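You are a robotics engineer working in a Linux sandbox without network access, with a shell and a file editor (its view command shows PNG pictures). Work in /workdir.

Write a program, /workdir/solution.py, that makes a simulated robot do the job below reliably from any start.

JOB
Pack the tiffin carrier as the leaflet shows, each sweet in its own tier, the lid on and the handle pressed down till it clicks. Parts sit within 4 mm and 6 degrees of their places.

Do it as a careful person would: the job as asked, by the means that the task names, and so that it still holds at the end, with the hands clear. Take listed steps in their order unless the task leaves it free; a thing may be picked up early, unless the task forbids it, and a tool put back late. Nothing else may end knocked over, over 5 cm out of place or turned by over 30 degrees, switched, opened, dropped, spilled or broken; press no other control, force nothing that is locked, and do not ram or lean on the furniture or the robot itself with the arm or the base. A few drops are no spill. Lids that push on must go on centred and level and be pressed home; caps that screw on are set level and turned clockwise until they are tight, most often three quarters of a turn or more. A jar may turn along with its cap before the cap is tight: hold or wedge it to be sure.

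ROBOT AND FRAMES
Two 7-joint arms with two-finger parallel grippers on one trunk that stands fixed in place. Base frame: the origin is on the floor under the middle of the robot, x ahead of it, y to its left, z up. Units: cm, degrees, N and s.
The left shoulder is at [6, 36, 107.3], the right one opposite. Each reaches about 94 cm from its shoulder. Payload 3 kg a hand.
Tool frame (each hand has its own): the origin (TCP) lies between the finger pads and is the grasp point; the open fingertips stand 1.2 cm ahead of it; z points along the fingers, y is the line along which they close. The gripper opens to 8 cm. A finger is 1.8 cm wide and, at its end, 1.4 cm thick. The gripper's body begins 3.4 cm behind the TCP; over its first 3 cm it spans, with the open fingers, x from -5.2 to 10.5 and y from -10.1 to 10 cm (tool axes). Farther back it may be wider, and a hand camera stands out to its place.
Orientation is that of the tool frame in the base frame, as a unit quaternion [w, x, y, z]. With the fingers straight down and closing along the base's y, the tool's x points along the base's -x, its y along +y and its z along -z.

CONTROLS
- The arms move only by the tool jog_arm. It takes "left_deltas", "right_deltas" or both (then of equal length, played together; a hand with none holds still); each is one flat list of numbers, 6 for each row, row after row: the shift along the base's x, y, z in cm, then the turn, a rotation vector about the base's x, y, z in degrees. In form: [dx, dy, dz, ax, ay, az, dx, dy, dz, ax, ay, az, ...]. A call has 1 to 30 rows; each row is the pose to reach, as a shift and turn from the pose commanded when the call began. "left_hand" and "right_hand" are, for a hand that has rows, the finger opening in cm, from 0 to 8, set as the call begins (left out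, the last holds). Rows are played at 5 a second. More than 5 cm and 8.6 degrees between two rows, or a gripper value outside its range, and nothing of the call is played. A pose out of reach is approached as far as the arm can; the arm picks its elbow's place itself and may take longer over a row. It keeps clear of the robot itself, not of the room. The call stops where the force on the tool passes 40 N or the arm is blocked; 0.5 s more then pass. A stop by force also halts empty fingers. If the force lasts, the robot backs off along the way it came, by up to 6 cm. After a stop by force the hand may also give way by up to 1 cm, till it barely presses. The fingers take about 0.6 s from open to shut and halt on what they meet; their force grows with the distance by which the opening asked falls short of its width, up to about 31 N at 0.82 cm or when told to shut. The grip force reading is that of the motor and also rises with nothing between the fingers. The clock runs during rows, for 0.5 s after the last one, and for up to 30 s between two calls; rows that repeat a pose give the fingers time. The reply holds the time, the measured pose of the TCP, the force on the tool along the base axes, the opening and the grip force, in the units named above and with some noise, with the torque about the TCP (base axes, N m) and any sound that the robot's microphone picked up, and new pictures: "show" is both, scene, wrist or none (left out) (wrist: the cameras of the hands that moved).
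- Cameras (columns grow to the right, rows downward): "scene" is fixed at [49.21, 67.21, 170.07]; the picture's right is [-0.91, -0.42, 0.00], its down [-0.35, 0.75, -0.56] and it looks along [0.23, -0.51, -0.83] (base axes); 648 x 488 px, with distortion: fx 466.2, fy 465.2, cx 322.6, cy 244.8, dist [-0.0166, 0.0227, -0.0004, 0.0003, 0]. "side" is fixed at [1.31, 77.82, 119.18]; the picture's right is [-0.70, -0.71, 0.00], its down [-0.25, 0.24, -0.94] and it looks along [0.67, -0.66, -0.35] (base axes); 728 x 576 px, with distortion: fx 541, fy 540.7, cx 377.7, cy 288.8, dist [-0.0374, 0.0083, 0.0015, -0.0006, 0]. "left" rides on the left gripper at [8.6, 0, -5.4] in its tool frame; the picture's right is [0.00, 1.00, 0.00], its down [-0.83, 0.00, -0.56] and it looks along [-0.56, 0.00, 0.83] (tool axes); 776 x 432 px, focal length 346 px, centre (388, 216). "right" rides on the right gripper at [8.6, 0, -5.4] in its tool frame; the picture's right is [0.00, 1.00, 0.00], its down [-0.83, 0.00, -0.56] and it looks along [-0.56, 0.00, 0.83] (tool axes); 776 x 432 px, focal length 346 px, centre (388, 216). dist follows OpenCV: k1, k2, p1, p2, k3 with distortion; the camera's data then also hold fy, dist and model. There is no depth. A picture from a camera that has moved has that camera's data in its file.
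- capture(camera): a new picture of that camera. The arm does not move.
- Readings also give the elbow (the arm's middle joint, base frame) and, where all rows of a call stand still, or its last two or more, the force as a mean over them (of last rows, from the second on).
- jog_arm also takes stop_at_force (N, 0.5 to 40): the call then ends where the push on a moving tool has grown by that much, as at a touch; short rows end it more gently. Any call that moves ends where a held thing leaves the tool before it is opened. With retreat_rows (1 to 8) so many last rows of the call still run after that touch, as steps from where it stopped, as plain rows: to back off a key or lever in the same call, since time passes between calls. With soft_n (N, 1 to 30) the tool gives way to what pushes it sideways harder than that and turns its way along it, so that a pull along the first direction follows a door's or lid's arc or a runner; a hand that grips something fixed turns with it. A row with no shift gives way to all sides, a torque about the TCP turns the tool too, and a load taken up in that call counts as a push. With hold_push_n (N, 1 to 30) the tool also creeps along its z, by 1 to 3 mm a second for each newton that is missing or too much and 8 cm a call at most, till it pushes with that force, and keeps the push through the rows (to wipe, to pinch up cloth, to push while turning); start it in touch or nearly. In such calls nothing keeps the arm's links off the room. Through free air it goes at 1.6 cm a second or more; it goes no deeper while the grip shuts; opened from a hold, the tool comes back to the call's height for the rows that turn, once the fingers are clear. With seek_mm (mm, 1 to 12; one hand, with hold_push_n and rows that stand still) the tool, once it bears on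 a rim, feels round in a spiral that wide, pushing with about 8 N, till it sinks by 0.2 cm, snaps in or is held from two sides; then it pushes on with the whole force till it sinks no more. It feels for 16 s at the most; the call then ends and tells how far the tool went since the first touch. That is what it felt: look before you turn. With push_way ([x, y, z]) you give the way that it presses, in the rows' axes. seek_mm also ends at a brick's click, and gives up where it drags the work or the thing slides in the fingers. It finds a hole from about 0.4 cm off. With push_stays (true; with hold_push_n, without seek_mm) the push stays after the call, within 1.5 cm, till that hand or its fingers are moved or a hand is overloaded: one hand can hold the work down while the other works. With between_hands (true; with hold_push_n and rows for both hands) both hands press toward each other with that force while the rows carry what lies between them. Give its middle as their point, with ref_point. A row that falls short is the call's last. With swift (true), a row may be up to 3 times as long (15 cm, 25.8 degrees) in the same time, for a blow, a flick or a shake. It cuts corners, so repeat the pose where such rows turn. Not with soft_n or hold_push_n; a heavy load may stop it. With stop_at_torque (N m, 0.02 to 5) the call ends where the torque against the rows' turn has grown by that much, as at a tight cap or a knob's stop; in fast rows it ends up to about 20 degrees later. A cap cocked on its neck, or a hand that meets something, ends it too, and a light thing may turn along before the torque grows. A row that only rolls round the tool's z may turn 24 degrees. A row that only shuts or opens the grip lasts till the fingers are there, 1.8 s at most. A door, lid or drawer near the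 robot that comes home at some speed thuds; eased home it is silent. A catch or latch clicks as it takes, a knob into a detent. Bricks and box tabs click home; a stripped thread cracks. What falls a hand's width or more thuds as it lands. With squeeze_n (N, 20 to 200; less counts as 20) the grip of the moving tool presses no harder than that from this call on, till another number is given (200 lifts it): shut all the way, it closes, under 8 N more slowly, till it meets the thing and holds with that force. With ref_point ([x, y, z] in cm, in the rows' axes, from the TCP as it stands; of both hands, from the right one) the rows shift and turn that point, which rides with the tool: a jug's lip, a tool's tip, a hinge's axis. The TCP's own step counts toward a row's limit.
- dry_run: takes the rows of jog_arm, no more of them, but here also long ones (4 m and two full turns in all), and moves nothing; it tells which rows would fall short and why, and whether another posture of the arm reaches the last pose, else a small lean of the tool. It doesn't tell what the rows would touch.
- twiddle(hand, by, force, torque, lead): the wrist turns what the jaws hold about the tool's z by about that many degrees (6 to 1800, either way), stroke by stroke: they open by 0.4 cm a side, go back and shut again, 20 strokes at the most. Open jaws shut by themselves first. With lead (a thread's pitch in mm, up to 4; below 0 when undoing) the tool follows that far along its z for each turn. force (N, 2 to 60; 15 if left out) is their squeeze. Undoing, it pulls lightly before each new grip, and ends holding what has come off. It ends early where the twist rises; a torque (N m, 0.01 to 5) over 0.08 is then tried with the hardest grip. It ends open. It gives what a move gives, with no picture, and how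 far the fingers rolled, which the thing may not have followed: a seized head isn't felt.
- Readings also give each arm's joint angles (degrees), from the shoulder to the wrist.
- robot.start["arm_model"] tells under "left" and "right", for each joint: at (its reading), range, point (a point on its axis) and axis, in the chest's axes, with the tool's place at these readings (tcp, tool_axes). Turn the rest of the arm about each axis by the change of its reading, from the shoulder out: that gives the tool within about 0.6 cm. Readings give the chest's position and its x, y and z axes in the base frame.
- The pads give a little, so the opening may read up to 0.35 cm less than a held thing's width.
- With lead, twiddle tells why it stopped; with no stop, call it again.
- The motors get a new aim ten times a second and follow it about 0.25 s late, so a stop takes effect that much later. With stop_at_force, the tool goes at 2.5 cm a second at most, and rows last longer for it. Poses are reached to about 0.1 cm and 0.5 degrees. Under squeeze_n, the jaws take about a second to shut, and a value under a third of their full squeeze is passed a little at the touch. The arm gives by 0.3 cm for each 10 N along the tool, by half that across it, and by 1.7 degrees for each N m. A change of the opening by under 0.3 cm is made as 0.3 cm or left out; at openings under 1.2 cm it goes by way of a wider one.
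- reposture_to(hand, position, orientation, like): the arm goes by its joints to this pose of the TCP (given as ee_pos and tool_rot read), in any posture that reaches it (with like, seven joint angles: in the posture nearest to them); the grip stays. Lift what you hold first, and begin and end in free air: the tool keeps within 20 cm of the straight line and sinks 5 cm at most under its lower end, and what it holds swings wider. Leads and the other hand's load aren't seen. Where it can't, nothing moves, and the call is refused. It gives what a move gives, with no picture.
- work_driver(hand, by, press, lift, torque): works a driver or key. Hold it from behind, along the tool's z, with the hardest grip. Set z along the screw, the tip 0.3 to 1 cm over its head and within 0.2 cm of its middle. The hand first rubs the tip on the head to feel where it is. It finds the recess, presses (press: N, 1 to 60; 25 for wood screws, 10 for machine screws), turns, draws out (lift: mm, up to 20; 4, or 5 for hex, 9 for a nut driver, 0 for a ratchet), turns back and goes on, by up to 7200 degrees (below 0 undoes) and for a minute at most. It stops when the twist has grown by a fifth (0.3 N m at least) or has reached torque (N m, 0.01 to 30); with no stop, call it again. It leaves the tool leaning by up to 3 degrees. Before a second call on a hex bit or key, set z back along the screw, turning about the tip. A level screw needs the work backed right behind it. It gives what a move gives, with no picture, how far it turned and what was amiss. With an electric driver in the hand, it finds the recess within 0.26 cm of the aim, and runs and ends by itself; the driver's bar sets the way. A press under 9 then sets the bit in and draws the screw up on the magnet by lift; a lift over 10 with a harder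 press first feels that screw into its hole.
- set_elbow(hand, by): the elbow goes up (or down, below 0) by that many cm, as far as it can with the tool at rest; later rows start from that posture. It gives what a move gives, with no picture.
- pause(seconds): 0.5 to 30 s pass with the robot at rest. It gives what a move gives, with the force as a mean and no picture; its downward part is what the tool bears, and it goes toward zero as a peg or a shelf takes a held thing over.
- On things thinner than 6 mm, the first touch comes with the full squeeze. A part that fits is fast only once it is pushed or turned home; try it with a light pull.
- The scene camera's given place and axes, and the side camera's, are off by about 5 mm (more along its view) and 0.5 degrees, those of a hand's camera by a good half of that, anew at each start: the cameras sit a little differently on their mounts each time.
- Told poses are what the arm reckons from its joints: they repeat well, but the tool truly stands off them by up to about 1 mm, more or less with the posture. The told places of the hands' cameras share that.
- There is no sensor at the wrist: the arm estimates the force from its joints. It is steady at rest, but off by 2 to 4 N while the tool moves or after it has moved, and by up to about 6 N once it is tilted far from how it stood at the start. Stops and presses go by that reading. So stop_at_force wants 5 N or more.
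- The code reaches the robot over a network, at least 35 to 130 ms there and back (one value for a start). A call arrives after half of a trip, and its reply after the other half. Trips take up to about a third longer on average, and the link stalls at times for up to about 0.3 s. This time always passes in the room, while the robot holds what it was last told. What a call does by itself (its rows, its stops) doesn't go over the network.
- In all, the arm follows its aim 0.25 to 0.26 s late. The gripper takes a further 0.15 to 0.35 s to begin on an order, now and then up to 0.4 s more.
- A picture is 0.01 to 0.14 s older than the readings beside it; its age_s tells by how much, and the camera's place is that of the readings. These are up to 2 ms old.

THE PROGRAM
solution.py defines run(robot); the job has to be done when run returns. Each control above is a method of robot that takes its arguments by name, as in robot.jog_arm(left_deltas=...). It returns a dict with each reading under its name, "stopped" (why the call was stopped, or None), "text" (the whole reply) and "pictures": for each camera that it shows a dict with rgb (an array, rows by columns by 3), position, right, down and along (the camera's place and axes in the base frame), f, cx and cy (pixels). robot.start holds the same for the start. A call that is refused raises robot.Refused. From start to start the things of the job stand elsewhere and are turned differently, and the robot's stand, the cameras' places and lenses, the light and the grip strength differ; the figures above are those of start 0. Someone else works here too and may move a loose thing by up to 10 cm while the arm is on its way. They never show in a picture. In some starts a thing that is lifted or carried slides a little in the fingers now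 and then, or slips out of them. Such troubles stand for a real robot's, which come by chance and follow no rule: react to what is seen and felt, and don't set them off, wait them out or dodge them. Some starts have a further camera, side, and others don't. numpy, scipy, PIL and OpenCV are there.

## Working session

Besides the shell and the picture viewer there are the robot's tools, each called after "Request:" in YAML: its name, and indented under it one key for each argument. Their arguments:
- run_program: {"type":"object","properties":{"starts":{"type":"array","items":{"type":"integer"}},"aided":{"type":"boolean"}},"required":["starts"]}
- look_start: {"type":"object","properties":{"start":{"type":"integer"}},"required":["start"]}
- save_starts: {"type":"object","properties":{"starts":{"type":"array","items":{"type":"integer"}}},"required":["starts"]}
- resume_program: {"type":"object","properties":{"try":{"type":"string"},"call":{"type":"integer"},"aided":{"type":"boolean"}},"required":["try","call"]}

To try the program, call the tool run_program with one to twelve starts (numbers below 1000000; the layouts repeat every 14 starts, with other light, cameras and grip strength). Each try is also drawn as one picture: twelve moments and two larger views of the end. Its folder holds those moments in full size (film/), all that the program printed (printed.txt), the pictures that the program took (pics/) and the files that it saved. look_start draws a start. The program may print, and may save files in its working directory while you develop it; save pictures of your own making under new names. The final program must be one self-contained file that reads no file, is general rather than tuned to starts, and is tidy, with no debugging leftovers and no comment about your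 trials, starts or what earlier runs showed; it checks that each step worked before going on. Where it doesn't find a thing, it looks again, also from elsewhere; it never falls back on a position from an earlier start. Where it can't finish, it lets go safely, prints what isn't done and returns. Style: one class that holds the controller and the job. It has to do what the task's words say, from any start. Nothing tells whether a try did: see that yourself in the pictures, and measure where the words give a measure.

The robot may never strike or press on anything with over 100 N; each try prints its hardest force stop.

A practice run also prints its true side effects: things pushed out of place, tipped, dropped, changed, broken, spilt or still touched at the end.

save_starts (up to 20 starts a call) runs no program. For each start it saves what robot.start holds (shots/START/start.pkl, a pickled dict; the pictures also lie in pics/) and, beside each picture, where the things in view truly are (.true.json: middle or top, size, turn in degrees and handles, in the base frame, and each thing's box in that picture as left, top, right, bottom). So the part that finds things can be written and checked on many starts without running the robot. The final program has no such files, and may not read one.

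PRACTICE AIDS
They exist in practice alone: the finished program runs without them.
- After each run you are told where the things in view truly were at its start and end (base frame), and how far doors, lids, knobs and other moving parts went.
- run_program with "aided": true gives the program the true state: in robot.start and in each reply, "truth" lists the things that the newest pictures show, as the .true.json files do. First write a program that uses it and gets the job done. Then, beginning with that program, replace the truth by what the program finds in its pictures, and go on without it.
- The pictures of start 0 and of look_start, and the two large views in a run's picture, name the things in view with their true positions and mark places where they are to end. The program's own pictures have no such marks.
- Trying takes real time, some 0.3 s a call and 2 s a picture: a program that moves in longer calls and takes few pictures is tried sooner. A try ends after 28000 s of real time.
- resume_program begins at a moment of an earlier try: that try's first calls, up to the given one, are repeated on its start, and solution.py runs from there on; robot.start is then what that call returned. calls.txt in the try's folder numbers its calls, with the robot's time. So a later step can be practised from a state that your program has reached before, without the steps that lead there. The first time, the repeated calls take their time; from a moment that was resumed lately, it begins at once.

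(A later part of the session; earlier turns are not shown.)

View /tmp/m.png

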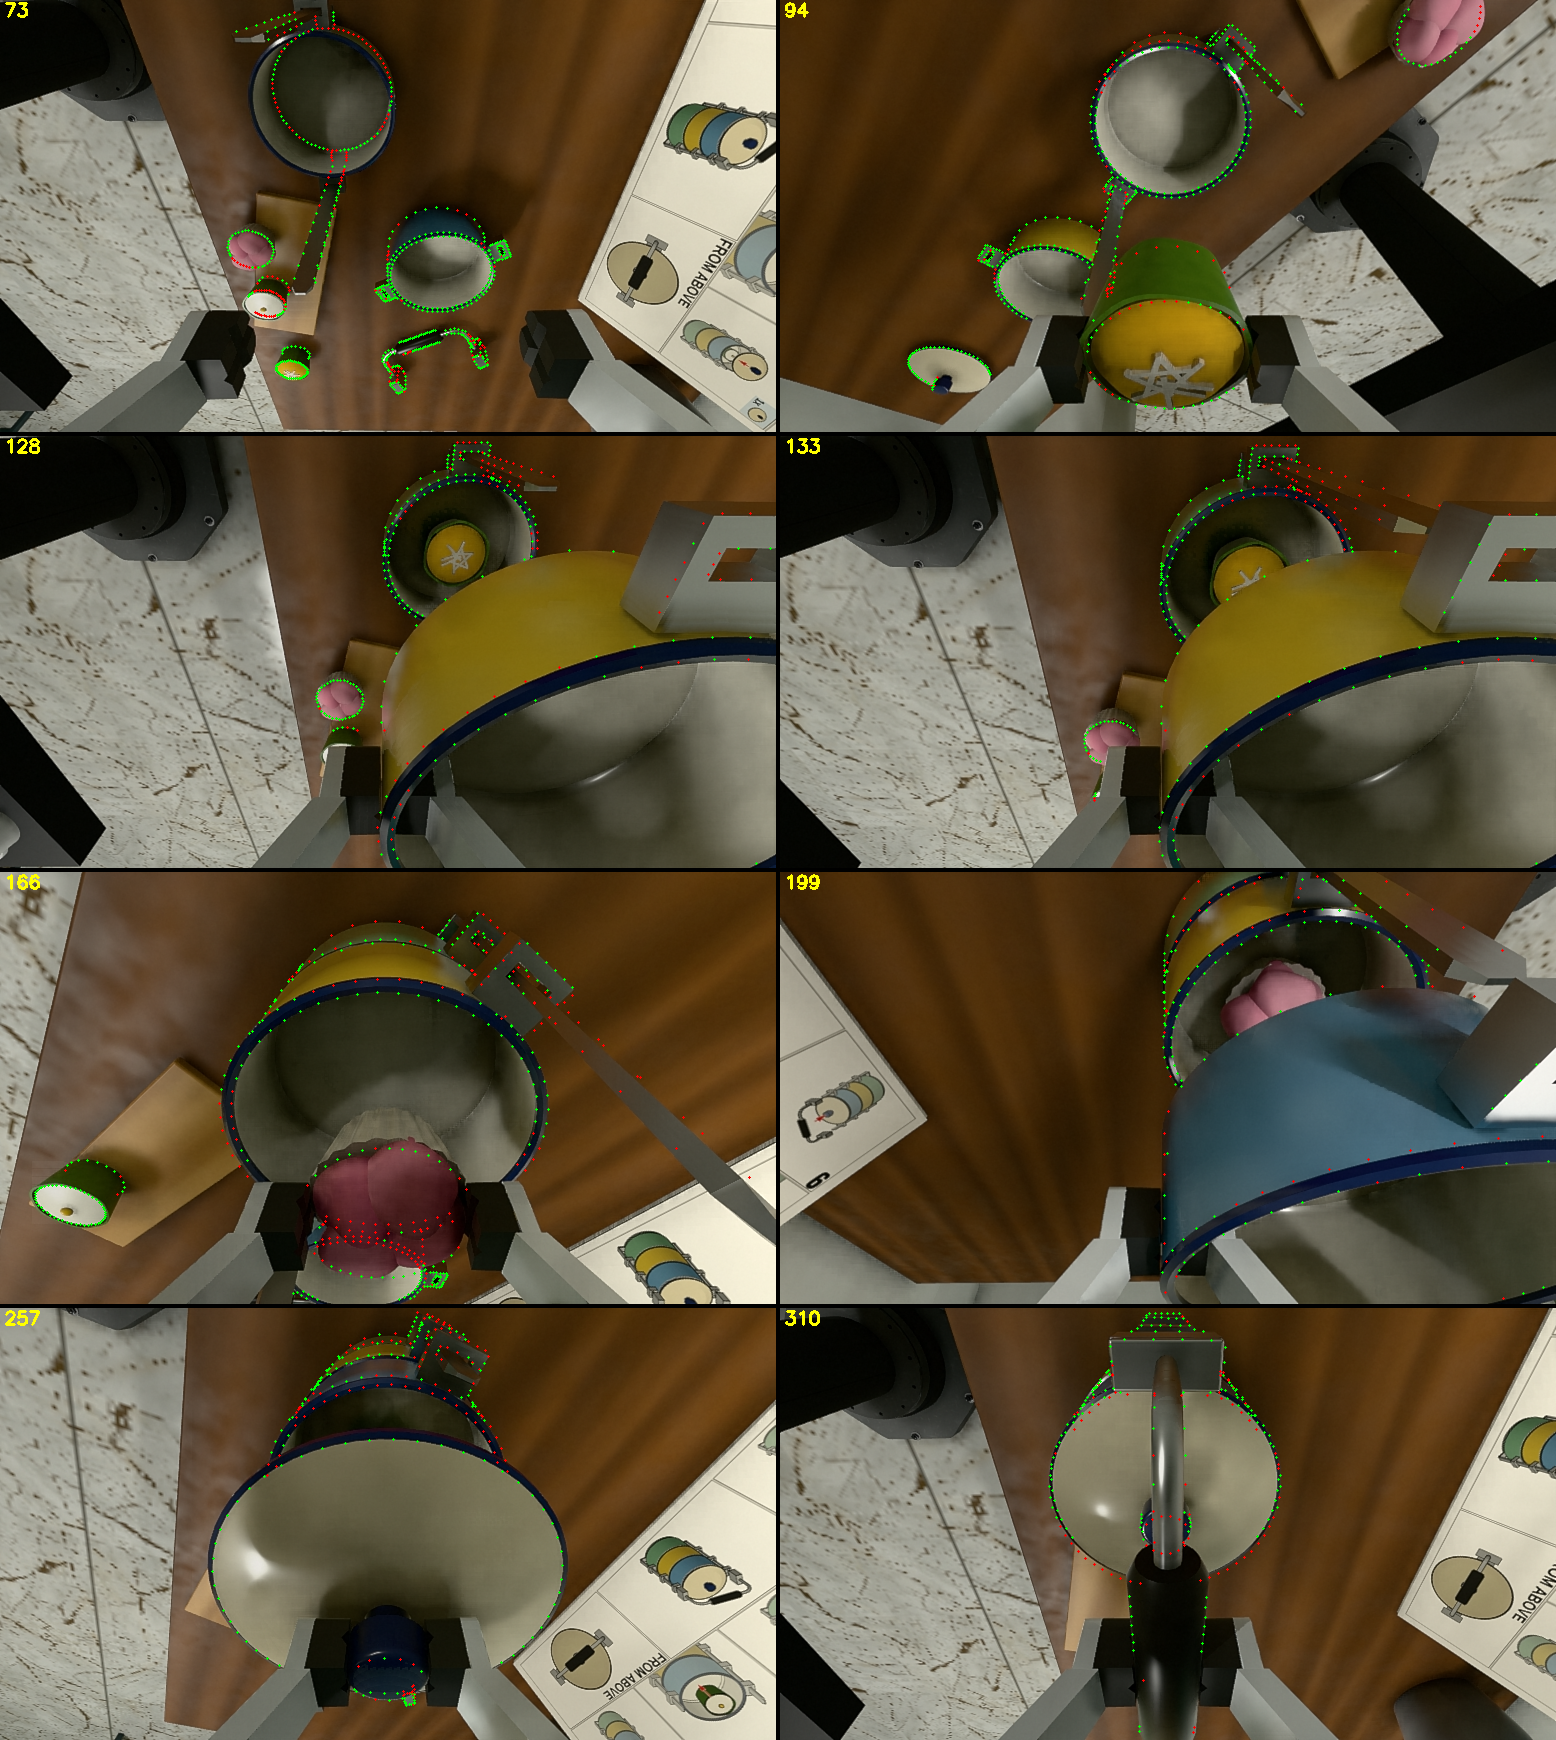

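```bash
cd /workdir/dev && cat mk.sh && wc -l src/* && cat src/1_geometry.py src/2_parts.py
```

```text
#!/bin/bash
cd /workdir/dev; cat src/[1-5]*.py > /tmp/clean.py
if [ "$1" = final ]; then grep -v 'DEBUG' /tmp/clean.py > ../solution.py; else cat /tmp/clean.py src/9_debug.txt $1 > ../solution.py; fi
python3 -c "import ast;ast.parse(open('/workdir/solution.py').read())"; wc -l ../solution.py
   94 src/1_geometry.py
   95 src/2_parts.py
  298 src/3_vision.py
  252 src/4_plan.py
  343 src/5_job.py
   64 src/9_debug.txt
 1146 total
"""Packs the tiffin carrier: three tiers with a sweet in each, then the lid and the handle.

Lengths are in cm and angles in degrees. A pose is a 4x4 matrix. A part's own frame has its
origin under its middle, z up and x along its lugs or its grip.
"""
from types import SimpleNamespace as Record

import cv2
import numpy as np
from numpy.linalg import inv, norm
from scipy.optimize import least_squares
from scipy.spatial import cKDTree
from scipy.spatial.transform import Rotation

# ------------------------------------------------------------------------------ geometry


def pose(shift=(0, 0, 0), turn=(0, 0, 0)):
    """The pose that turns by a rotation vector and then shifts."""
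    matrix = np.eye(4)
    matrix[:3, :3] = Rotation.from_rotvec(np.array(turn, float), degrees=True).as_matrix()
    matrix[:3, 3] = shift
    return matrix


def raised(height):
    return pose((0, 0, height))


def turned(yaw):
    return pose(turn=(0, 0, yaw))


def turn_of(matrix):
    return Rotation.from_matrix(matrix[:3, :3]).as_rotvec(degrees=True)


def tilt_of(matrix):
    return np.degrees(np.arccos(np.clip(matrix[2, 2], -1, 1)))


def heading(vector):
    return np.degrees(np.arctan2(vector[1], vector[0]))


def unit(vectors):
    return vectors / np.maximum(norm(vectors, axis=-1, keepdims=True), 1e-9)


def carry(matrix, points):
    return np.asarray(points, float) @ matrix[:3, :3].T + matrix[:3, 3]


def circle(radius, z, count):
    angles = np.arange(count) * 2 * np.pi / count
    return np.c_[radius * np.cos(angles), radius * np.sin(angles), np.full(count, z)]


def mirrored(rows):
    """The rows and their twins half a turn about z (columns: point, direction, radius)."""
    rows = np.array(rows, float)
    return np.r_[rows, rows * [-1, -1, 1, -1, -1, 1, 1][:rows.shape[1]]]


def twin_boxes(centre, half):
    return [(twin, np.array(half)) for twin in mirrored([centre])]


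# ------------------------------------------------------------------------------ the parts
# An edge row is a point, a direction and a radius: 0 for a sharp edge, else one of the two
# outlines of a round bar.


def edges(corners, count, radius=0.0, closed=False):
    """Edge rows along a line of corners, count of them on each stretch."""
    corners = np.array(corners, float)
    ends = np.roll(corners, -1, 0) if closed else corners[1:]
    steps = (np.arange(count)[:, None] + 0.5) / count
    rows = np.vstack([np.c_[a + steps * (b - a), np.tile([*unit(b - a), radius], (count, 1))]
                      for a, b in zip(corners, ends)])
    return np.r_[rows, rows * [1, 1, 1, -1, -1, -1, 1]] if radius else rows


def ring(radius, z, count, bar=0.0):
    return edges(circle(radius / np.cos(np.pi / count), z, count), 1, bar, closed=True)


def rectangle(x0, x1, y, z, count):
    return edges([(x0, -y, z), (x1, -y, z), (x1, y, z), (x0, y, z)], count, closed=True)


def post(x0, x1, y, z0, z1, count):
    return np.vstack([edges([(x, s * y, z0), (x, s * y, z1)], count)
                      for x in (x0, x1) for s in (1, -1)])


def shape(rows, solid, boxes=(), cans=(), probes=(), **more):
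    """What a part looks like and how much room it takes.

    rows: its edges. solid: points on its surface. boxes (centre, half size) and cans (radius,
    bottom, top, height of the floor) hide what is behind them. probes: (colour, points, share
    of the points that show it). hub: its round edges, where the others depend on its turn.
    tint: the colour whose outline is sought, with slack for an uneven one. rest: how it lies.
    """
    usual = dict(hub=None, tint=None, slack=0.0, rest=np.eye(4), yaws=[0])
    return Record(edges=np.vstack(rows), solid=np.vstack(solid), boxes=list(boxes),
                  cans=list(cans), probes=list(probes), **{**usual, **more})


def frame_shape():
    disc = ring(5.2, 0.27, 80)
    tabs = [edges([(5.3, y, 0.27), (6.4, y, 0.27)], 4) for y in (0.72, -0.72)]
    uprights = mirrored(np.vstack([post(6.45, 6.75, 0.6, 0.6, 16.9, 14), *tabs]))
    tips = mirrored([(6.6, 0.55, 17.5), (6.6, -0.55, 17.5)])
    return shape([disc, uprights], [disc[::3, :3], uprights[:, :3], tips],
                 boxes=twin_boxes((6.6, 0, 8.6), (0.12, 0.57, 8.6)), hub=disc,
                 probes=[("steel", np.r_[circle(4.2, 0.3, 12), circle(2, 0.3, 6)], 1)])


def tier_shape(colour):
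    body = np.vstack([ring(5.38, 4.99, 60, 0.17), ring(5.5, 0.55, 30),
                      edges([(0, 0, 1), (0, 0, 4.5)], 5, 5.5)])
    lug = edges([(5.7, -1.12, 4.67), (7.29, -1.12, 4.67), (7.29, 1.12, 4.67), (5.7, 1.12, 4.67)], 6)
    lugs = mirrored(np.r_[lug, rectangle(6.37, 6.83, 0.68, 4.67, 3)])
    return shape([body, lugs],
                 [circle(5.3, 5.2, 36), circle(5.4, 3, 24), circle(5, 0, 18), mirrored(lug)[::2, :3]],
                 boxes=twin_boxes((6.4, 0, 4.15), (0.8, 1.05, 0.45)), cans=[(5.35, 0.1, 5.05, 0.3)],
                 probes=[("cream", circle(4, 5, 12), 0.8), (colour, circle(5.5, 2.8, 20), 0.3)], hub=body)


def sweet_shape(filling):
    solid = [circle(2.45, 2.6, 14), circle(2, 0, 10), circle(1, 3.3, 4)]
    top = (filling, circle(1.6, 2.7, 10), 0.9)
    if filling == "pink":
        return shape([ring(1.7, 2.35, 40, 0.65)[:40]], solid, probes=[top], tint="pink", slack=0.3)
    return shape([ring(2.26, 2.57, 48), ring(2.07, 0.05, 20)], solid,
                 cans=[(2.1, 1.2, 2.6, 2.6), (1.9, 0, 1.2, 0.1)],
                 probes=[top, ("leaf", np.r_[circle(2.4, 2.6, 12), circle(2.3, 1.5, 12)], 0.3)])


def lid_shape():
    knob = np.r_[ring(0.96, 3.56, 16), edges([(0, 0, 2), (0, 0, 3.3)], 4, 1.06)]
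    return shape([ring(5.42, 0.85, 60), knob],
                 [circle(5.5, 0.8, 30), circle(5, 0, 12), circle(3, 1.5, 14), circle(1.05, 3.55, 8)],
                 cans=[(5.2, 0, 0.7, 0.7), (0.9, 1, 3.3, 3.3)],
                 probes=[("cream", circle(4.3, 1.1, 14), 0.9), ("navy", circle(0.5, 3, 4), 0.8)])


def handle_shape():
    grip = edges([(-3, 0, 6.6), (3, 0, 6.6)], 20, 0.83)
    bend = [(4.63 + 1.97 * np.cos(a), 0, 4.63 + 1.97 * np.sin(a)) for a in np.linspace(0, np.pi / 2, 7)]
    leg = np.r_[edges([(6.6, 0, 2.5), bend[0]], 5, 0.28), edges([*bend, (3.8, 0, 6.6)], 1, 0.28)]
    socket = np.r_[rectangle(5.94, 7.26, 1.44, 2.3, 4), rectangle(5.94, 7.26, 1.44, 0, 4),
                   post(5.94, 7.26, 1.44, 0, 2.3, 4)]
    bar = edges([(-3.6, 0, 6.6), (3.6, 0, 6.6)], 8)[:, :3]
    around = [bar + (0, y, z) for y, z in ((0.83, 0), (-0.83, 0), (0, 0.83), (0, -0.83))]
    return shape([grip, mirrored(leg), mirrored(socket)],
                 [*around, mirrored(leg[:12])[:, :3], mirrored(socket[::2])[:, :3]],
                 boxes=[*twin_boxes((6.6, 0, 1.15), (0.6, 1.38, 1.1)),
                        (np.array([0, 0, 6.6]), np.array([3.5, 0.55, 0.55]))],
                 probes=[("black", np.r_[bar + (0, 0, 0.45), bar - (0, 0, 0.45)], 0.8)], rest=pose((0, 6.53, 1.75), (98, 0, 0)),
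                 yaws=range(0, 360, 10))


SHAPES = {
    "frame": frame_shape(),
    "green tier": tier_shape("green"), "palm cake": sweet_shape("gold"),
    "yellow tier": tier_shape("yellow"), "cotton cake": sweet_shape("pink"),
    "blue tier": tier_shape("blue"), "coconut custard": sweet_shape("cream"),
    "lid": lid_shape(), "handle": handle_shape(),
}
ORDER = list(SHAPES)  # as on the leaflet
TIERS, SWEETS = ORDER[1:7:2], ORDER[2:7:2]
PITCH = 4.9
SEATS = dict(zip(ORDER, [0, 0.3, 0.6, 0.3 + PITCH, 0.6 + PITCH, 0.3 + 2 * PITCH, 0.6 + 2 * PITCH, 15.0, 15.8]))


def carrier_shape(count):
    """The frame with the first parts of the leaflet in their seats, count of them in all."""
    parts = [(SHAPES[name], np.array([0, 0, SEATS[name]])) for name in ORDER[:count] if name not in SWEETS]
    top, lift = parts[min(len(parts), 5) - 1]
    sweet = [SHAPES[name].solid + (0, 0, SEATS[name]) for name in ORDER[count - 1:count] if name in SWEETS]
    hub = top.edges if top.hub is None else top.hub
    return shape([part.edges + [*up, 0, 0, 0, 0] for part, up in parts],
                 [part.solid + up for part, up in parts] + sweet,
                 [(centre + up, half) for part, up in parts for centre, half in part.boxes],
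                 [np.add(can, [0, up[2], up[2], up[2]]) for part, up in parts for can in part.cans],
                 [(colour, points + lift, share) for colour, points, share in top.probes],
                 hub=hub + [*lift, 0, 0, 0, 0])
```

```bash
cd /workdir/dev && cat src/3_vision.py
```

```text
# ------------------------------------------------------------------------------ seeing

TABLE = 72.0
MOUNT = pose((8.6, 0, -5.4), (0, -34.2, 0)) @ turned(90)  # the camera in the tool frame
GRID = np.stack(np.meshgrid(np.arange(50, 104.0), np.arange(-65, 86.0), [TABLE], indexing="ij"), -1)[:, :, 0]
CORNERS = np.array([(x, y, z) for x in (-1, 1) for y in (-1, 1) for z in (-1, 1)])
SURE = 0.55
DEBUG = None
# Mean and spread of log brightness (against the table), log red/green and log green/blue.
COLOURS = {
    "wood": ((0.35, 0.39, 0.7), (0.4, 0.1, 0.4)), "board": ((0.96, 0.27, 0.56), (0.22, 0.07, 0.2)),
    "cream": ((1.0, 0.04, 0.14), (0.55, 0.1, 0.16)), "steel": ((0.45, 0.0, 0.11), (0.6, 0.1, 0.18)),
    "green": ((0.2, -0.24, 0.46), (0.8, 0.12, 0.18)), "yellow": ((0.6, 0.2, 1.45), (0.7, 0.1, 0.4)),
    "blue": ((0.1, -0.25, -0.1), (0.8, 0.1, 0.15)), "navy": ((0.0, -0.23, -0.48), (0.8, 0.18, 0.3)),
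    "gold": ((1.15, 0.21, 1.35), (0.4, 0.12, 0.45)), "pink": ((1.0, 0.42, -0.07), (0.7, 0.14, 0.13)),
    "leaf": ((0.1, -0.2, 1.0), (0.8, 0.17, 0.5)), "black": ((-0.65, 0.09, 0.3), (0.35, 0.14, 0.3)),
}


def finger_shape(width):
    return Record(cans=[], boxes=twin_boxes((0, width / 2 + 0.65, 0.15), (1.0, 0.8, 1.15))
                  + twin_boxes((0, width / 2 + 1.6, -2.4), (1.15, 1.15, 1.5)))


def make_view(picture, hand, width, correction):
    """A hand camera's picture, with the camera's corrected pose and the fingers that hide some of it."""
    told = np.eye(4)
    told[:3, :3] = Rotation.from_matrix(np.c_[picture["right"], picture["down"], picture["along"]]).as_matrix()
    told[:3, 3] = picture["position"]
    rgb = cv2.GaussianBlur(picture["rgb"].astype(np.float32), (0, 0), 0.7)
    logs = np.log(rgb + 12)
    red, blue = logs[..., 0] - logs[..., 1], logs[..., 1] - logs[..., 2]
    wood = (abs(red - 0.41) < 0.1) & (abs(blue - 0.7) < 0.45)
    level = np.median(logs[..., 1][wood] if wood.sum() > 3000 else logs[..., 1])
    view = Record(hand=hand, camera=told @ correction, fingers=(finger_shape(width), told @ inv(MOUNT)),
                  f=picture["f"], centre=np.array([picture["cx"], picture["cy"]]) - 0.5,
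                  size=np.array(rgb.shape[1::-1]), rgb=rgb / (np.exp(level) + 20),
                  tones=np.dstack([logs.max(2) - level, red, blue]), maps={})
    for centre, half in view.fingers[0].boxes:
        corners = project(view, carry(view.fingers[1], centre + half * CORNERS))
        cv2.fillConvexPoly(view.tones, cv2.convexHull(np.int32(corners)), (9, 9, 9))
    return view


def colour_map(view, colour):
    if colour not in view.maps:
        mean, spread = np.float32(COLOURS[colour])
        view.maps[colour] = np.exp(-(((view.tones - mean) / spread) ** 2).sum(2) ** 2 / 20)
    return view.maps[colour]


def edge_map(view, tint, blur=None):
    """The picture's structure tensor; with a blur, one in which all clear edges count alike."""
    if (tint, blur) not in view.maps:
        if blur is None:
            image = view.rgb if tint is None else colour_map(view, tint)
            dx, dy = (np.atleast_3d(cv2.Sobel(image, cv2.CV_32F, a, 1 - a, scale=1 / 8)) for a in (1, 0))
            tensor = np.dstack([(dx * dx).sum(2), (dx * dy).sum(2), (dy * dy).sum(2)])
        else:
            tensor = edge_map(view, tint)
            tensor = cv2.GaussianBlur(tensor / (tensor[..., :1] + tensor[..., 2:] + 0.004), (0, 0), blur)
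        view.maps[tint, blur] = tensor
    return view.maps[tint, blur]


def sample(image, pixels):
    return cv2.remap(image, pixels.astype(np.float32), None, cv2.INTER_LINEAR)


def project(view, points):
    local = (points - view.camera[:3, 3]) @ view.camera[:3, :3]
    return view.centre + view.f * local[..., :2] / np.maximum(local[..., 2:], 0.5)


def hidden(part, where, points, eye):
    """Which points the part hides from the eye."""
    start = carry(inv(where), points)
    ray = carry(inv(where), eye) - start + 1e-9
    out = np.zeros(len(start), bool)
    for centre, half in part.boxes:
        a, b = (centre - half - start) / ray, (centre + half - start) / ray
        enter, leave = np.minimum(a, b).max(1), np.maximum(a, b).min(1)
        out |= (enter < leave) & (leave > 0) & (enter < 1)
    for radius, bottom, top, floor in part.cans:
        a, b = (ray[:, :2] ** 2).sum(1), (start * ray)[:, :2].sum(1)
        square = b * b - a * ((start[:, :2] ** 2).sum(1) - radius ** 2)
        for t in (-b + np.sqrt(abs(square)) * [[1], [-1]]) / a:
            z = start[:, 2] + t * ray[:, 2]
            out |= (square > 0) & (t > 0) & (t < 1) & (z > bottom) & (z < top)
        t = (floor - start[:, 2]) / ray[:, 2]
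        out |= (t > 0) & (t < 1) & (norm((start + t[:, None] * ray)[:, :2], axis=1) < radius)
    return out


def in_sight(view, points, others=()):
    eye, pixels = view.camera[:3, 3], project(view, points)
    clear = ((pixels > 3) & (pixels < view.size - 4)).all(1) & ((points - eye) @ view.camera[:3, 2] > 2)
    for part, where in (view.fingers, *others):
        if clear.any():
            clear[clear] = ~hidden(part, where, points[clear], eye)
    return clear


def outline(view, part, where, others):
    """The part's visible edge points, with their pixels and the edges' normals in the picture."""
    eye = view.camera[:3, 3]
    axis, along, radius = carry(where, part.edges[:, :3]), part.edges[:, 3:6] @ where[:3, :3].T, part.edges[:, 6:]
    toward = eye - axis
    toward -= along * (toward * along).sum(1, keepdims=True)
    sine = np.minimum(radius / (norm(toward, axis=1, keepdims=True) + 1e-6), 1)
    points = axis + radius * (np.cross(along, unit(toward)) * np.sqrt(1 - sine ** 2) + unit(toward) * sine)
    rays = unit(eye - points)
    seen = in_sight(view, points + 0.08 * rays, [(part, where), *others]) & (abs((rays * along).sum(1)) < 0.97)
    points, along = points[seen], along[seen]
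    pixels = project(view, points)
    return points, pixels, unit(project(view, points + 0.05 * along) - pixels)[:, ::-1] * [1, -1]


def pixel_rates(view, points, axes):
    """How the points' pixels move with shifts along and turns about the given axes."""
    arms = points - axes[:3, 3]
    steps = [0.01 * axis for axis in axes[:3, :3].T] + [np.radians(0.01) * np.cross(axis, arms) for axis in axes[:3, :3].T]
    return np.stack([project(view, points + step) - project(view, points) for step in steps], -1) / 0.01


def edge_strength(tensor, pixels, normals):
    """The squared contrast across and along each edge, at a row of pixels for each."""
    t, a, b = sample(tensor, pixels), normals[:, :1], normals[:, 1:]
    across = t[..., 0] * a * a + 2 * t[..., 1] * a * b + t[..., 2] * b * b
    return across, t[..., 0] + t[..., 2] - across


def edge_scores(part, where, views, others, axes, changes):
    """How well the part's edges lie on those of the pictures after each small change of pose."""
    total, count = np.zeros(len(changes)), 0
    for view in views:
        points, pixels, normals = outline(view, part, where, others)
        if len(points) > 4:
            moves = (pixel_rates(view, points, axes) @ changes.T).transpose(0, 2, 1)
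            spread = (moves * normals[:, None]).sum(2).std() + part.slack * 30
            blur = min((0.6, 1.5, 3, 6), key=lambda b: abs(b - spread / 4))
            across, along = edge_strength(edge_map(view, part.tint, blur), pixels[:, None] + moves, normals)
            total += (across - 0.7 * along).sum(0) * max(1, blur / 1.5)
            count += len(points)
    return total / max(count, 1)


def match_edges(view, part, where, others, reach):
    """For each visible edge point the nearest edge in the picture: its offset and its weight."""
    points, pixels, normals = outline(view, part, where, others)
    if len(points) < 5:
        return None
    slack = part.slack * view.f / norm(points - view.camera[:3, 3], axis=1).mean()
    reach += slack
    steps = np.arange(-reach - 1, reach + 1.01, 0.5)
    across, along = edge_strength(edge_map(view, part.tint), pixels[:, None] + steps[:, None] * normals[:, None], normals)
    contrast = np.sqrt(np.maximum(across, 0))
    peak = (contrast >= np.roll(contrast, 1, 1)) & (contrast > np.roll(contrast, -1, 1))
    peak &= (across > 2.5 * along) & (contrast > 0.025) & (abs(steps) <= reach)
    best = (peak * np.sqrt(contrast) * np.exp(-0.85 * (steps / reach) ** 2)).argmax(1)
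    near = np.clip(best[:, None] + np.arange(-2, 3), 0, len(steps) - 1)
    profile = np.take_along_axis(contrast, near, 1)
    crest = np.maximum(profile - 0.6 * profile[:, 2:3], 1e-9)
    offsets = (crest * steps[near]).sum(1) / crest.sum(1)
    weights = peak.any(1) * 0.3 * profile[:, 2] / (profile[:, 2] + 0.05) / (1 + slack)
    weights /= 1 + (offsets / (0.35 * reach + slack)) ** 2
    return Record(offsets=offsets, weights=weights, hits=peak.any(1) & (abs(offsets) < 1.5 + slack),
                  rates=lambda axes: np.einsum("ni,nij->nj", normals, pixel_rates(view, points, axes)))


def fit(part, guess, views, spread, others=(), axes=None):
    """Fits the part's edges to the views, within about spread (3 shifts, 3 turns) of the guess.

    Gives the pose, how many edge points were in sight and the share of them that were met.
    """
    axes = pose(guess[:3, 3]) if axes is None else axes
    spread, change, random = np.array(spread, float), np.zeros(6), np.random.default_rng(0)

    def changed():
        moved = axes @ pose(change[:3], change[3:])
        return moved @ inv(axes) @ guess, pose(moved[:3, 3] - axes[:3, 3]) @ axes

    width = spread
    for _ in range(6):
        trials = np.r_[np.zeros((1, 6)), random.normal(size=(500, 6)) * width]
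        where, pivot = changed()
        scores = edge_scores(part, where, views, others, pivot, trials)
        best = trials[np.argsort(0.004 * (((change + trials) / spread) ** 2).sum(1) - scores)[:12]]
        change += best[0]
        width = np.clip(np.sqrt(((best - best[0]) ** 2).mean(0)), 0.35 * width, 0.8 * width)
    for reach in (4, 3, 2, 2):
        where, pivot = changed()
        matches = list(filter(None, (match_edges(view, part, where, others, reach) for view in views)))
        normal, pull = np.diag(spread ** -2), -change / spread ** 2
        for match in matches:
            rates = match.rates(pivot)
            normal += rates.T @ (rates * match.weights[:, None])
            pull += rates.T @ (match.weights * match.offsets)
        change += np.linalg.solve(normal, pull)
    seen = sum(len(match.hits) for match in matches)
    support = sum(match.hits.sum() for match in matches) / max(seen, 1)
    return Record(pose=changed()[0], covariance=inv(normal), seen=seen, support=support)


def colour_score(view, part, where, shifts=np.zeros((1, 3))):
    """How well the part's colours show in the view, from 0 to 1, for each shift of its pose."""
    score = 1.0
    for colour, points, share in part.probes:
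        pixels = project(view, carry(where, points) + shifts[:, None])
        score = score * np.clip(sample(colour_map(view, colour), pixels).mean(1) / share, 0.01, 1)
    return score ** 0.7


def colour_seeds(view, part, count=3):
    """The likeliest places of the part on the table, judged by colour alone."""
    spots = GRID.reshape(-1, 3)
    around = project(view, spots[:, None] + circle(norm(part.solid[:, :2], axis=1).max() + 1.5, 0, 16))
    on_table = sample(np.maximum(colour_map(view, "wood"), colour_map(view, "board")), around).mean(1)
    scores = np.max([colour_score(view, part, turned(yaw) @ part.rest, spots) for yaw in part.yaws], 0)
    scores *= np.minimum(on_table / 0.35, 1)
    for _ in range(count):
        best = scores.argmax()
        if scores[best] > 0.3:
            yield scores[best], pose(spots[best]), view
        scores *= norm(spots - spots[best], axis=1) > 5


def views_of(part, where, views, others, count=3):
    """The nearest views that show a fair share of the part."""
    showing = [view for view in views if in_sight(view, carry(where, part.solid), others).mean() > 0.4]
    return sorted(showing, key=lambda view: norm(view.camera[:3, 3] - where[:3, 3]))[:count]


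def recognise(part, guess, views, spread, others, axes=None):
    """A fit of the part with a measure, from 0 to 1, of how sure it is that the part is there."""
    found = fit(part, guess, views, spread, others, axes)
    colour, points, share = part.probes[0]
    points, shows = carry(found.pose, points), 0
    for view in views:
        clear = in_sight(view, points, others)
        values = sample(colour_map(view, colour), project(view, points)[None])[0, clear]
        shows = max(shows, min((values.sum() + 1) / (clear.sum() + 1) / (0.75 * share), 1))
    found.sure = found.support * shows * min(found.seen / 20, 1)
    return found


def search(part, views, others, spread):
    """Seeks the part all over the table: by its colours, then by its edges."""
    seeds = sorted((seed for view in views for seed in colour_seeds(view, part)), key=lambda seed: -seed[0])
    best = Record(sure=0)
    for _, spot, view in seeds[:10]:
        play = np.array([0.5, 0.5, 0.01, 0.1, 0.1, 2])
        if part.hub is not None:
            hub = Record(**{**vars(part), "edges": part.hub})
            spot = fit(hub, spot, [view], (1.5, 1.5, spread[2], 0.1, 0.1, 0.1), others).pose
            play[:2] = 0.1
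        jitter = np.random.default_rng(0).normal(size=(150, 6)) * play
        turns = [spot @ turned(yaw) @ part.rest for yaw in (part.yaws if part.hub is None else range(0, 180, 4))]
        guess = max(turns, key=lambda where: colour_score(view, part, where)[0]
                    * edge_scores(part, where, [view], others, spot, jitter).max())
        found = recognise(part, guess, [view], spread, others)
        found.sure = min(found.sure, found.support * colour_score(view, part, found.pose)[0])
        if found.sure > best.sure and all(norm(found.pose[:2, 3] - where[:2, 3]) > 4.5 for _, where in others):
            best = found
    return best


def calibrate(views, standing):
    """The corrections of the two cameras' mounts with which all views agree on the standing parts.

    standing: (part, pose) of parts that rest on the table top.
    """
    sightings = []
    for index, (part, where) in enumerate(standing):
        others = standing[:index] + standing[index + 1:]
        for view in views_of(part, where, views, others, len(views)):
            found = fit(part, where, [view], (0.8, 0.8, 0.5, 1, 1, 3), others)
            if found.support > 0.6:
                covariance = found.covariance + np.diag([0.05] * 3 + [0.1] * 3) ** 2
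                sightings.append((index, view, found.pose, np.linalg.cholesky(inv(covariance)).T))

    def mounts(x):
        return {"left": pose(x[:3], x[3:6]), "right": pose(x[6:9], x[9:12])}

    def misfit(x):
        errors, corrections = [x[:12] / 0.3], mounts(x)
        for index, view, seen, weight in sightings:
            part, where = standing[index]
            dx, dy, yaw = x[12 + 3 * index:15 + 3 * index]
            placed = pose((where[0, 3] + dx, where[1, 3] + dy, TABLE + part.rest[2, 3]), (0, 0, heading(where[:, 0]) + yaw))
            placed[:3, :3] = placed[:3, :3] @ part.rest[:3, :3]
            placed = view.camera @ inv(corrections[view.hand]) @ inv(view.camera) @ placed
            errors.append(weight @ np.r_[placed[:3, 3] - seen[:3, 3], turn_of(placed @ inv(seen))])
        return np.concatenate(errors)

    return mounts(least_squares(misfit, np.zeros(12 + 3 * len(standing)), loss="soft_l1", f_scale=1.5, max_nfev=25).x)
```

```bash
cd /workdir/dev && cat src/4_plan.py
```

```text
# ------------------------------------------------------------------------------ planning
# A world maps the names of the things that stand on the table to their shapes and poses.

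SIDES = {"left": 1, "right": -1}
TRANSIT = TABLE + 26  # a height of the TCP at which hand and load pass over the carrier
LEANS = (0, 10, -10, 20, -20, 30, -30, 40, -40)
OFFER = turned(180) @ pose(turn=(41, 0, 0))  # the handle as the right hand holds it out to the left


def shoulder(hand):
    return np.array([6, 36 * SIDES[hand], 107.3])


def down(point, yaw=0.0, lean=0.0):
    """A tool pose with the fingers down, leaning about the line along which they close."""
    return pose(point, (0, 0, yaw)) @ pose(turn=(0, 180 + lean, 0))


def levelled(where, height=0.0):
    """The pose stood upright about the point at that height on its axis."""
    return pose(carry(where, (0, 0, height)), (0, 0, heading(where[:, 0]))) @ raised(-height)


def grips(name):
    """The ways to take a part: their cost, the opening, and the tool's pose on the part as the
    fingers close (pose) and once it hangs in them (held)."""
    if name == "frame":
        ways = [(0, (x, 0, 15.5), yaw, 3) for x in (6.6, -6.6) for yaw in (90, -90)]
    elif name == "handle":
        ways = [(0, (x, 5.4, 2.2), yaw, 4) for x in (6.6, -6.6) for yaw in (90, -90)]
        ways += [(0.5, (x, 0, 1.8), yaw, 4) for x in (0, 2.2, -2.2) for yaw in (0, 180)]
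    elif name in TIERS:
        ways = [(abs(angle % 180 - 90) / 20, carry(turned(angle), (5.35, 0, 4)), angle + quarter, 3)
                for angle in range(0, 360, 15) if 30 <= angle % 180 <= 150 for quarter in (90, -90)]
    else:
        point, opening = ((0, 0, 3.35), 4.5) if name == "lid" else ((0, 0, 2.9), 6.6)
        ways = [(0, point, yaw, opening) for yaw in np.arange(7.5, 360, 15)]
    found = []
    for cost, point, yaw, opening in ways:
        for lean in LEANS:
            held = inv(SHAPES[name].rest) @ down(point, yaw, lean)
            found.append(Record(cost=cost + abs(lean) / 15, pose=held, held=held, opening=opening, yaw=yaw, lean=lean))
            # Pinched aslant from outside, a tier tips up until its wall lies flat on the pads.
            for slant in (10, 20) * (name in TIERS and abs(lean) <= 10):
                tipped = pose(point, slant * unit(np.cross((0, 0, 1), point))) @ down((0, 0, 0), yaw, lean)
                found.append(Record(cost=cost + abs(lean) / 15 + slant / 8, pose=tipped, held=held, opening=3.6, yaw=yaw, lean=lean))
    return found


GRIPS = {name: grips(name) for name in ORDER}


def posture(hand, tool):
    """The reach to spare, the wrist's roll from mid range, and points along wrist and forearm."""
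    base, z = shoulder(hand), tool[:3, 2]
    wrist, elbow = tool[:3, 3] - 20.7 * z, base
    for _ in range(2):
        back = unit(elbow - wrist - z * ((elbow - wrist) @ z))
        joint = wrist + 8.8 * back
        span = norm(joint - base)
        if elbow is base:
            spare = 71.9 - span
        out, along = (joint - base) / span, span / 2 - 238 / span
        elbow = base + along * out + np.sqrt(max(32.7 ** 2 - along ** 2, 0)) * unit((0, 0, 1) - out * out[2])
    across = tool[:3, :3] @ np.array([back @ tool[:3, 1], -back @ tool[:3, 0], 0])
    roll = heading((back @ tool[:3, 0], back @ tool[:3, 1])) + 45 * SIDES[hand]
    inner = joint + 7 * SIDES[hand] * across
    return spare, (roll + 180) % 360 - 180, np.array([wrist, joint, inner, inner + 10 * unit(elbow - joint)])


def strain(hand, tool):
    """What it costs the arm to hold a pose: infinite beyond its reach or its wrist's range."""
    spare, roll, _ = posture(hand, tool)
    if spare < 0.7 or abs(roll) > 152:
        return np.inf
    return 0.7 * max(3 - spare, 0) + (roll / 150) ** 4


def hand_blocks(hand, opening):
    """The hand as boxes (centre, half size, rounding) in the tool frame; the first four are fingers."""
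    y = opening / 2
    return np.array([(0, y + 0.72, 0.25, 0.9, 0.72, 0.95, 0), (0, -y - 0.72, 0.25, 0.9, 0.72, 0.95, 0),
                     (0, y + 1.3, -2.05, 1.05, 1.3, 1.35, 0), (0, -y - 1.3, -2.05, 1.05, 1.3, 1.35, 0),
                     (0, 0, -6.85, 3.1, 10.1, 3.45, 0), (-4.1, 0, -6.2, 1.1, 1.6, 1.8, 0),
                     (6.8, 0, -7, 3.7, 1.4, 3, 0), (0, 0, -20, 0, 0, 6, 4.5),
                     (3.9, 3.9 * SIDES[hand], -13.8, 0, 0, 0, 3)])


def clearance(hand, tool, opening, foreign, own):
    """The gap that hand and arm leave to the table, its far side and the given points.

    The fingers are free to touch the own points.
    """
    blocks, points = hand_blocks(hand, opening), np.r_[foreign, own]
    local = carry(inv(tool), points)
    near = np.flatnonzero(norm(local + (0, 0, 10), axis=1) < 22)
    gaps = norm(np.maximum(abs(local[near, None] - blocks[:, :3]) - blocks[:, 3:6], 0), axis=2) - blocks[:, 6]
    gaps[near >= len(foreign), :4] = np.inf
    corners = carry(tool, blocks[:7, None, :3] + blocks[:7, None, 3:6] * CORNERS)
    heights = corners[..., 2] - TABLE
    tall = points[points[:, 2] > TABLE + 8]
    arm = norm(tall[:, None] - posture(hand, tool)[2], axis=2) - 6.5
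    return min(gaps.min(initial=9), arm.min(initial=9), 5 * heights[:4].min(), heights[4:].min() - 0.8,
               (97 + 0.5 * heights - corners[..., 0]).min())


def crowding(gap):
    return max(2.5 - gap, 0) if gap > 0.5 else np.inf


def cloud(world, *left_out):
    return np.vstack([np.zeros((0, 3))] + [carry(where, part.solid) for name, (part, where) in world.items()
                                           if name not in left_out])


def at_height(tool, height):
    """The pose raised to that height, if it is lower."""
    return raised(max(height - tool[2, 3], 0)) @ tool


def grasp_pose(name, where):
    return levelled(where, 2.4) if name in SWEETS else where


def pick_cost(world, name, hand, grip):
    part, where = world[name]
    tool = grasp_pose(name, where) @ grip.pose
    foreign, own = cloud(world, name), carry(where, part.solid)
    return crowding(min(clearance(hand, tool @ raised(back), grip.opening, foreign, own) for back in (0, -5)))


def place_cost(world, name, hand, tool, opening, onto=None):
    cost = max(strain(hand, tool), strain(hand, at_height(tool, TRANSIT)))
    if cost < np.inf:
        own = cloud({onto: world[onto]} if onto else {})
        cost += crowding(clearance(hand, tool, opening, cloud(world, name, onto), own))
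    return cost


def plan_move(world, name, goals, ways, hands=SIDES, onto=None, suits=lambda goal: True):
    """The cheapest hand, grip and goal to bring a part to one of the goals (cost, pose), or None."""
    where = grasp_pose(name, world[name][1])
    picks = [(grip.cost + strain(hand, where @ grip.pose), hand, grip) for hand in hands for grip in ways]
    best, placings, suited = Record(cost=np.inf), {}, {}
    for cost, hand, grip in sorted(picks, key=lambda pick: pick[0]):
        if cost >= best.cost:
            break
        cost += pick_cost(world, name, hand, grip)
        for index, (extra, goal) in enumerate(goals):
            if cost + extra >= best.cost:
                continue
            tool = goal @ grip.held
            key = hand, (tool.round(2) + 0).tobytes()
            if key not in placings:
                placings[key] = place_cost(world, name, hand, tool, grip.opening, onto)
            if cost + extra + placings[key] < best.cost:
                if index not in suited:
                    suited[index] = suits(goal)
                if suited[index]:
                    best = Record(cost=cost + extra + placings[key], hand=hand, grip=grip, goal=goal)
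    return best if best.cost < np.inf else None


def turns_of(name):
    """The turns about its axis that leave a part the same."""
    return [turned(yaw) for yaw in range(0, 360, 15 if name in SWEETS or name == "lid" else 180)]


HANDLE_GRIP = down((0, 0, 6.6))


def plan_packing(world, name):
    """The move that takes a part to its seat; for the handle, to where the left hand takes it over."""
    if name != "handle":
        goals = [(0, world["frame"][1] @ raised(SEATS[name]) @ turn) for turn in turns_of(name)]
        return plan_move(world, name, goals, [way for way in GRIPS[name] if name not in SWEETS or not way.lean],
                         onto="frame")
    offers = [pose((68, y, TABLE + z)) @ OFFER for y in (-12, -4, 4, 12) for z in (14, 20, 27)]
    goals = [(offer[2, 3] / 10 - 8 + place_cost(world, name, "left", offer @ HANDLE_GRIP, 5)
              + crowding(norm(cloud(world, name)[:, None] - carry(offer, SHAPES[name].solid), axis=2).min() - 2), offer)
             for offer in offers]
    return plan_move(world, name, goals, [way for way in GRIPS[name] if way.yaw == -90 and abs(way.lean) <= 10], ["right"])


def free_spots(world, name, bare, hands):
    """Bare places for a part, well within reach of the hands and apart from each other, best first."""
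    radius = 7.3 if name not in SWEETS else 2.6
    under = norm((GRID - world[name][1][:3, 3])[..., :2], axis=2) < radius * (name not in SWEETS)
    room = cv2.distanceTransform(np.uint8(bare | under), cv2.DIST_L2, 5) - radius
    spots, others = GRID[room > 0.5], cloud(world, name)
    gaps = cKDTree(others[:, :2]).query(spots[:, :2])[0] - radius
    costs = np.where(gaps > 1, 0.4 * np.maximum(8 - gaps, 0), np.inf) + 0.5 * np.maximum(3 - room[room > 0.5], 0)
    for hand, (comfort, weight) in hands.items():
        costs += np.minimum(0.6 * np.maximum(norm((spots - shoulder(hand))[:, :2], axis=1) - comfort, 0), weight)
    if name != "frame":
        costs += 0.4 * np.maximum(24 - norm((spots - world["frame"][1][:3, 3])[:, :2], axis=1), 0)
    costs += 0.02 * norm((spots - world[name][1][:3, 3])[:, :2], axis=1)
    found = []
    while len(found) < 8 and costs.min(initial=np.inf) < np.inf:
        found.append((costs.min(), spots[costs.argmin()]))
        costs[norm(spots - found[-1][1], axis=1) < 5] = np.inf
    return found


def plan_staging(world, name, bare):
    """The move that brings a part to a free place from which it can be packed."""
    finishers = ["right"] if name == "handle" else [
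        hand for hand in SIDES if posture(hand, down(world["frame"][1][:3, 3] + (0, 0, 3.5)))[0] > 1]
    plans = []
    for hand in SIDES:
        spots = [spot for last in finishers for spot in free_spots(world, name, bare, {hand: (78, 99), last: (72, 99)})[:3]]
        goals = [(cost, pose(spot, (0, 0, yaw)) @ SHAPES[name].rest) for cost, spot in spots for yaw in range(0, 360, 45)]
        plans.append(plan_move(world, name, goals, GRIPS[name], [hand],
                               suits=lambda goal: plan_packing({**world, name: (SHAPES[name], goal)}, name)))
    return min(filter(None, plans), key=lambda plan: plan.cost, default=None)


def outlook(world, first):
    """What packing the parts from the first on would cost, with the things standing as they do."""
    world, total = dict(world), 0
    for count in range(first, len(ORDER)):
        name = ORDER[count]
        world["frame"] = carrier_shape(count), world["frame"][1]
        if name in world:
            plan = plan_packing(world, name)
            if plan:
                total += plan.cost
            else:
                where = grasp_pose(name, world[name][1])
                can_lift = any(strain(hand, where @ grip.pose) < np.inf and pick_cost(world, name, hand, grip) < np.inf
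                               for grip in GRIPS[name] for hand in SIDES)
                total += 10 if can_lift else 100
            del world[name]
    return total


def plan_site(world, count, bare):
    """The move that stands the carrier where the rest is best packed, or None if it stands there."""
    part, where = world["frame"]
    within = posture("left", down(where[:3, 3] + (0, 0, 3.5)))[0] > 1.5
    lowest, best = outlook(world, count) - 4 if within else np.inf, None
    for cost, spot in free_spots(world, "frame", bare, {"left": (75, 99), "right": (76, 5)}):
        if cost > 20 or lowest < 16 and best:
            break
        plan = plan_move(world, "frame", [(abs(yaw % 180 - 90) / 60, pose(spot, (0, 0, yaw))) for yaw in range(0, 360, 30)],
                         GRIPS["frame"])
        total = plan.cost + outlook({**world, "frame": (part, plan.goal)}, count) if plan else np.inf
        if total < lowest:
            lowest, best = total, plan
    return best
```

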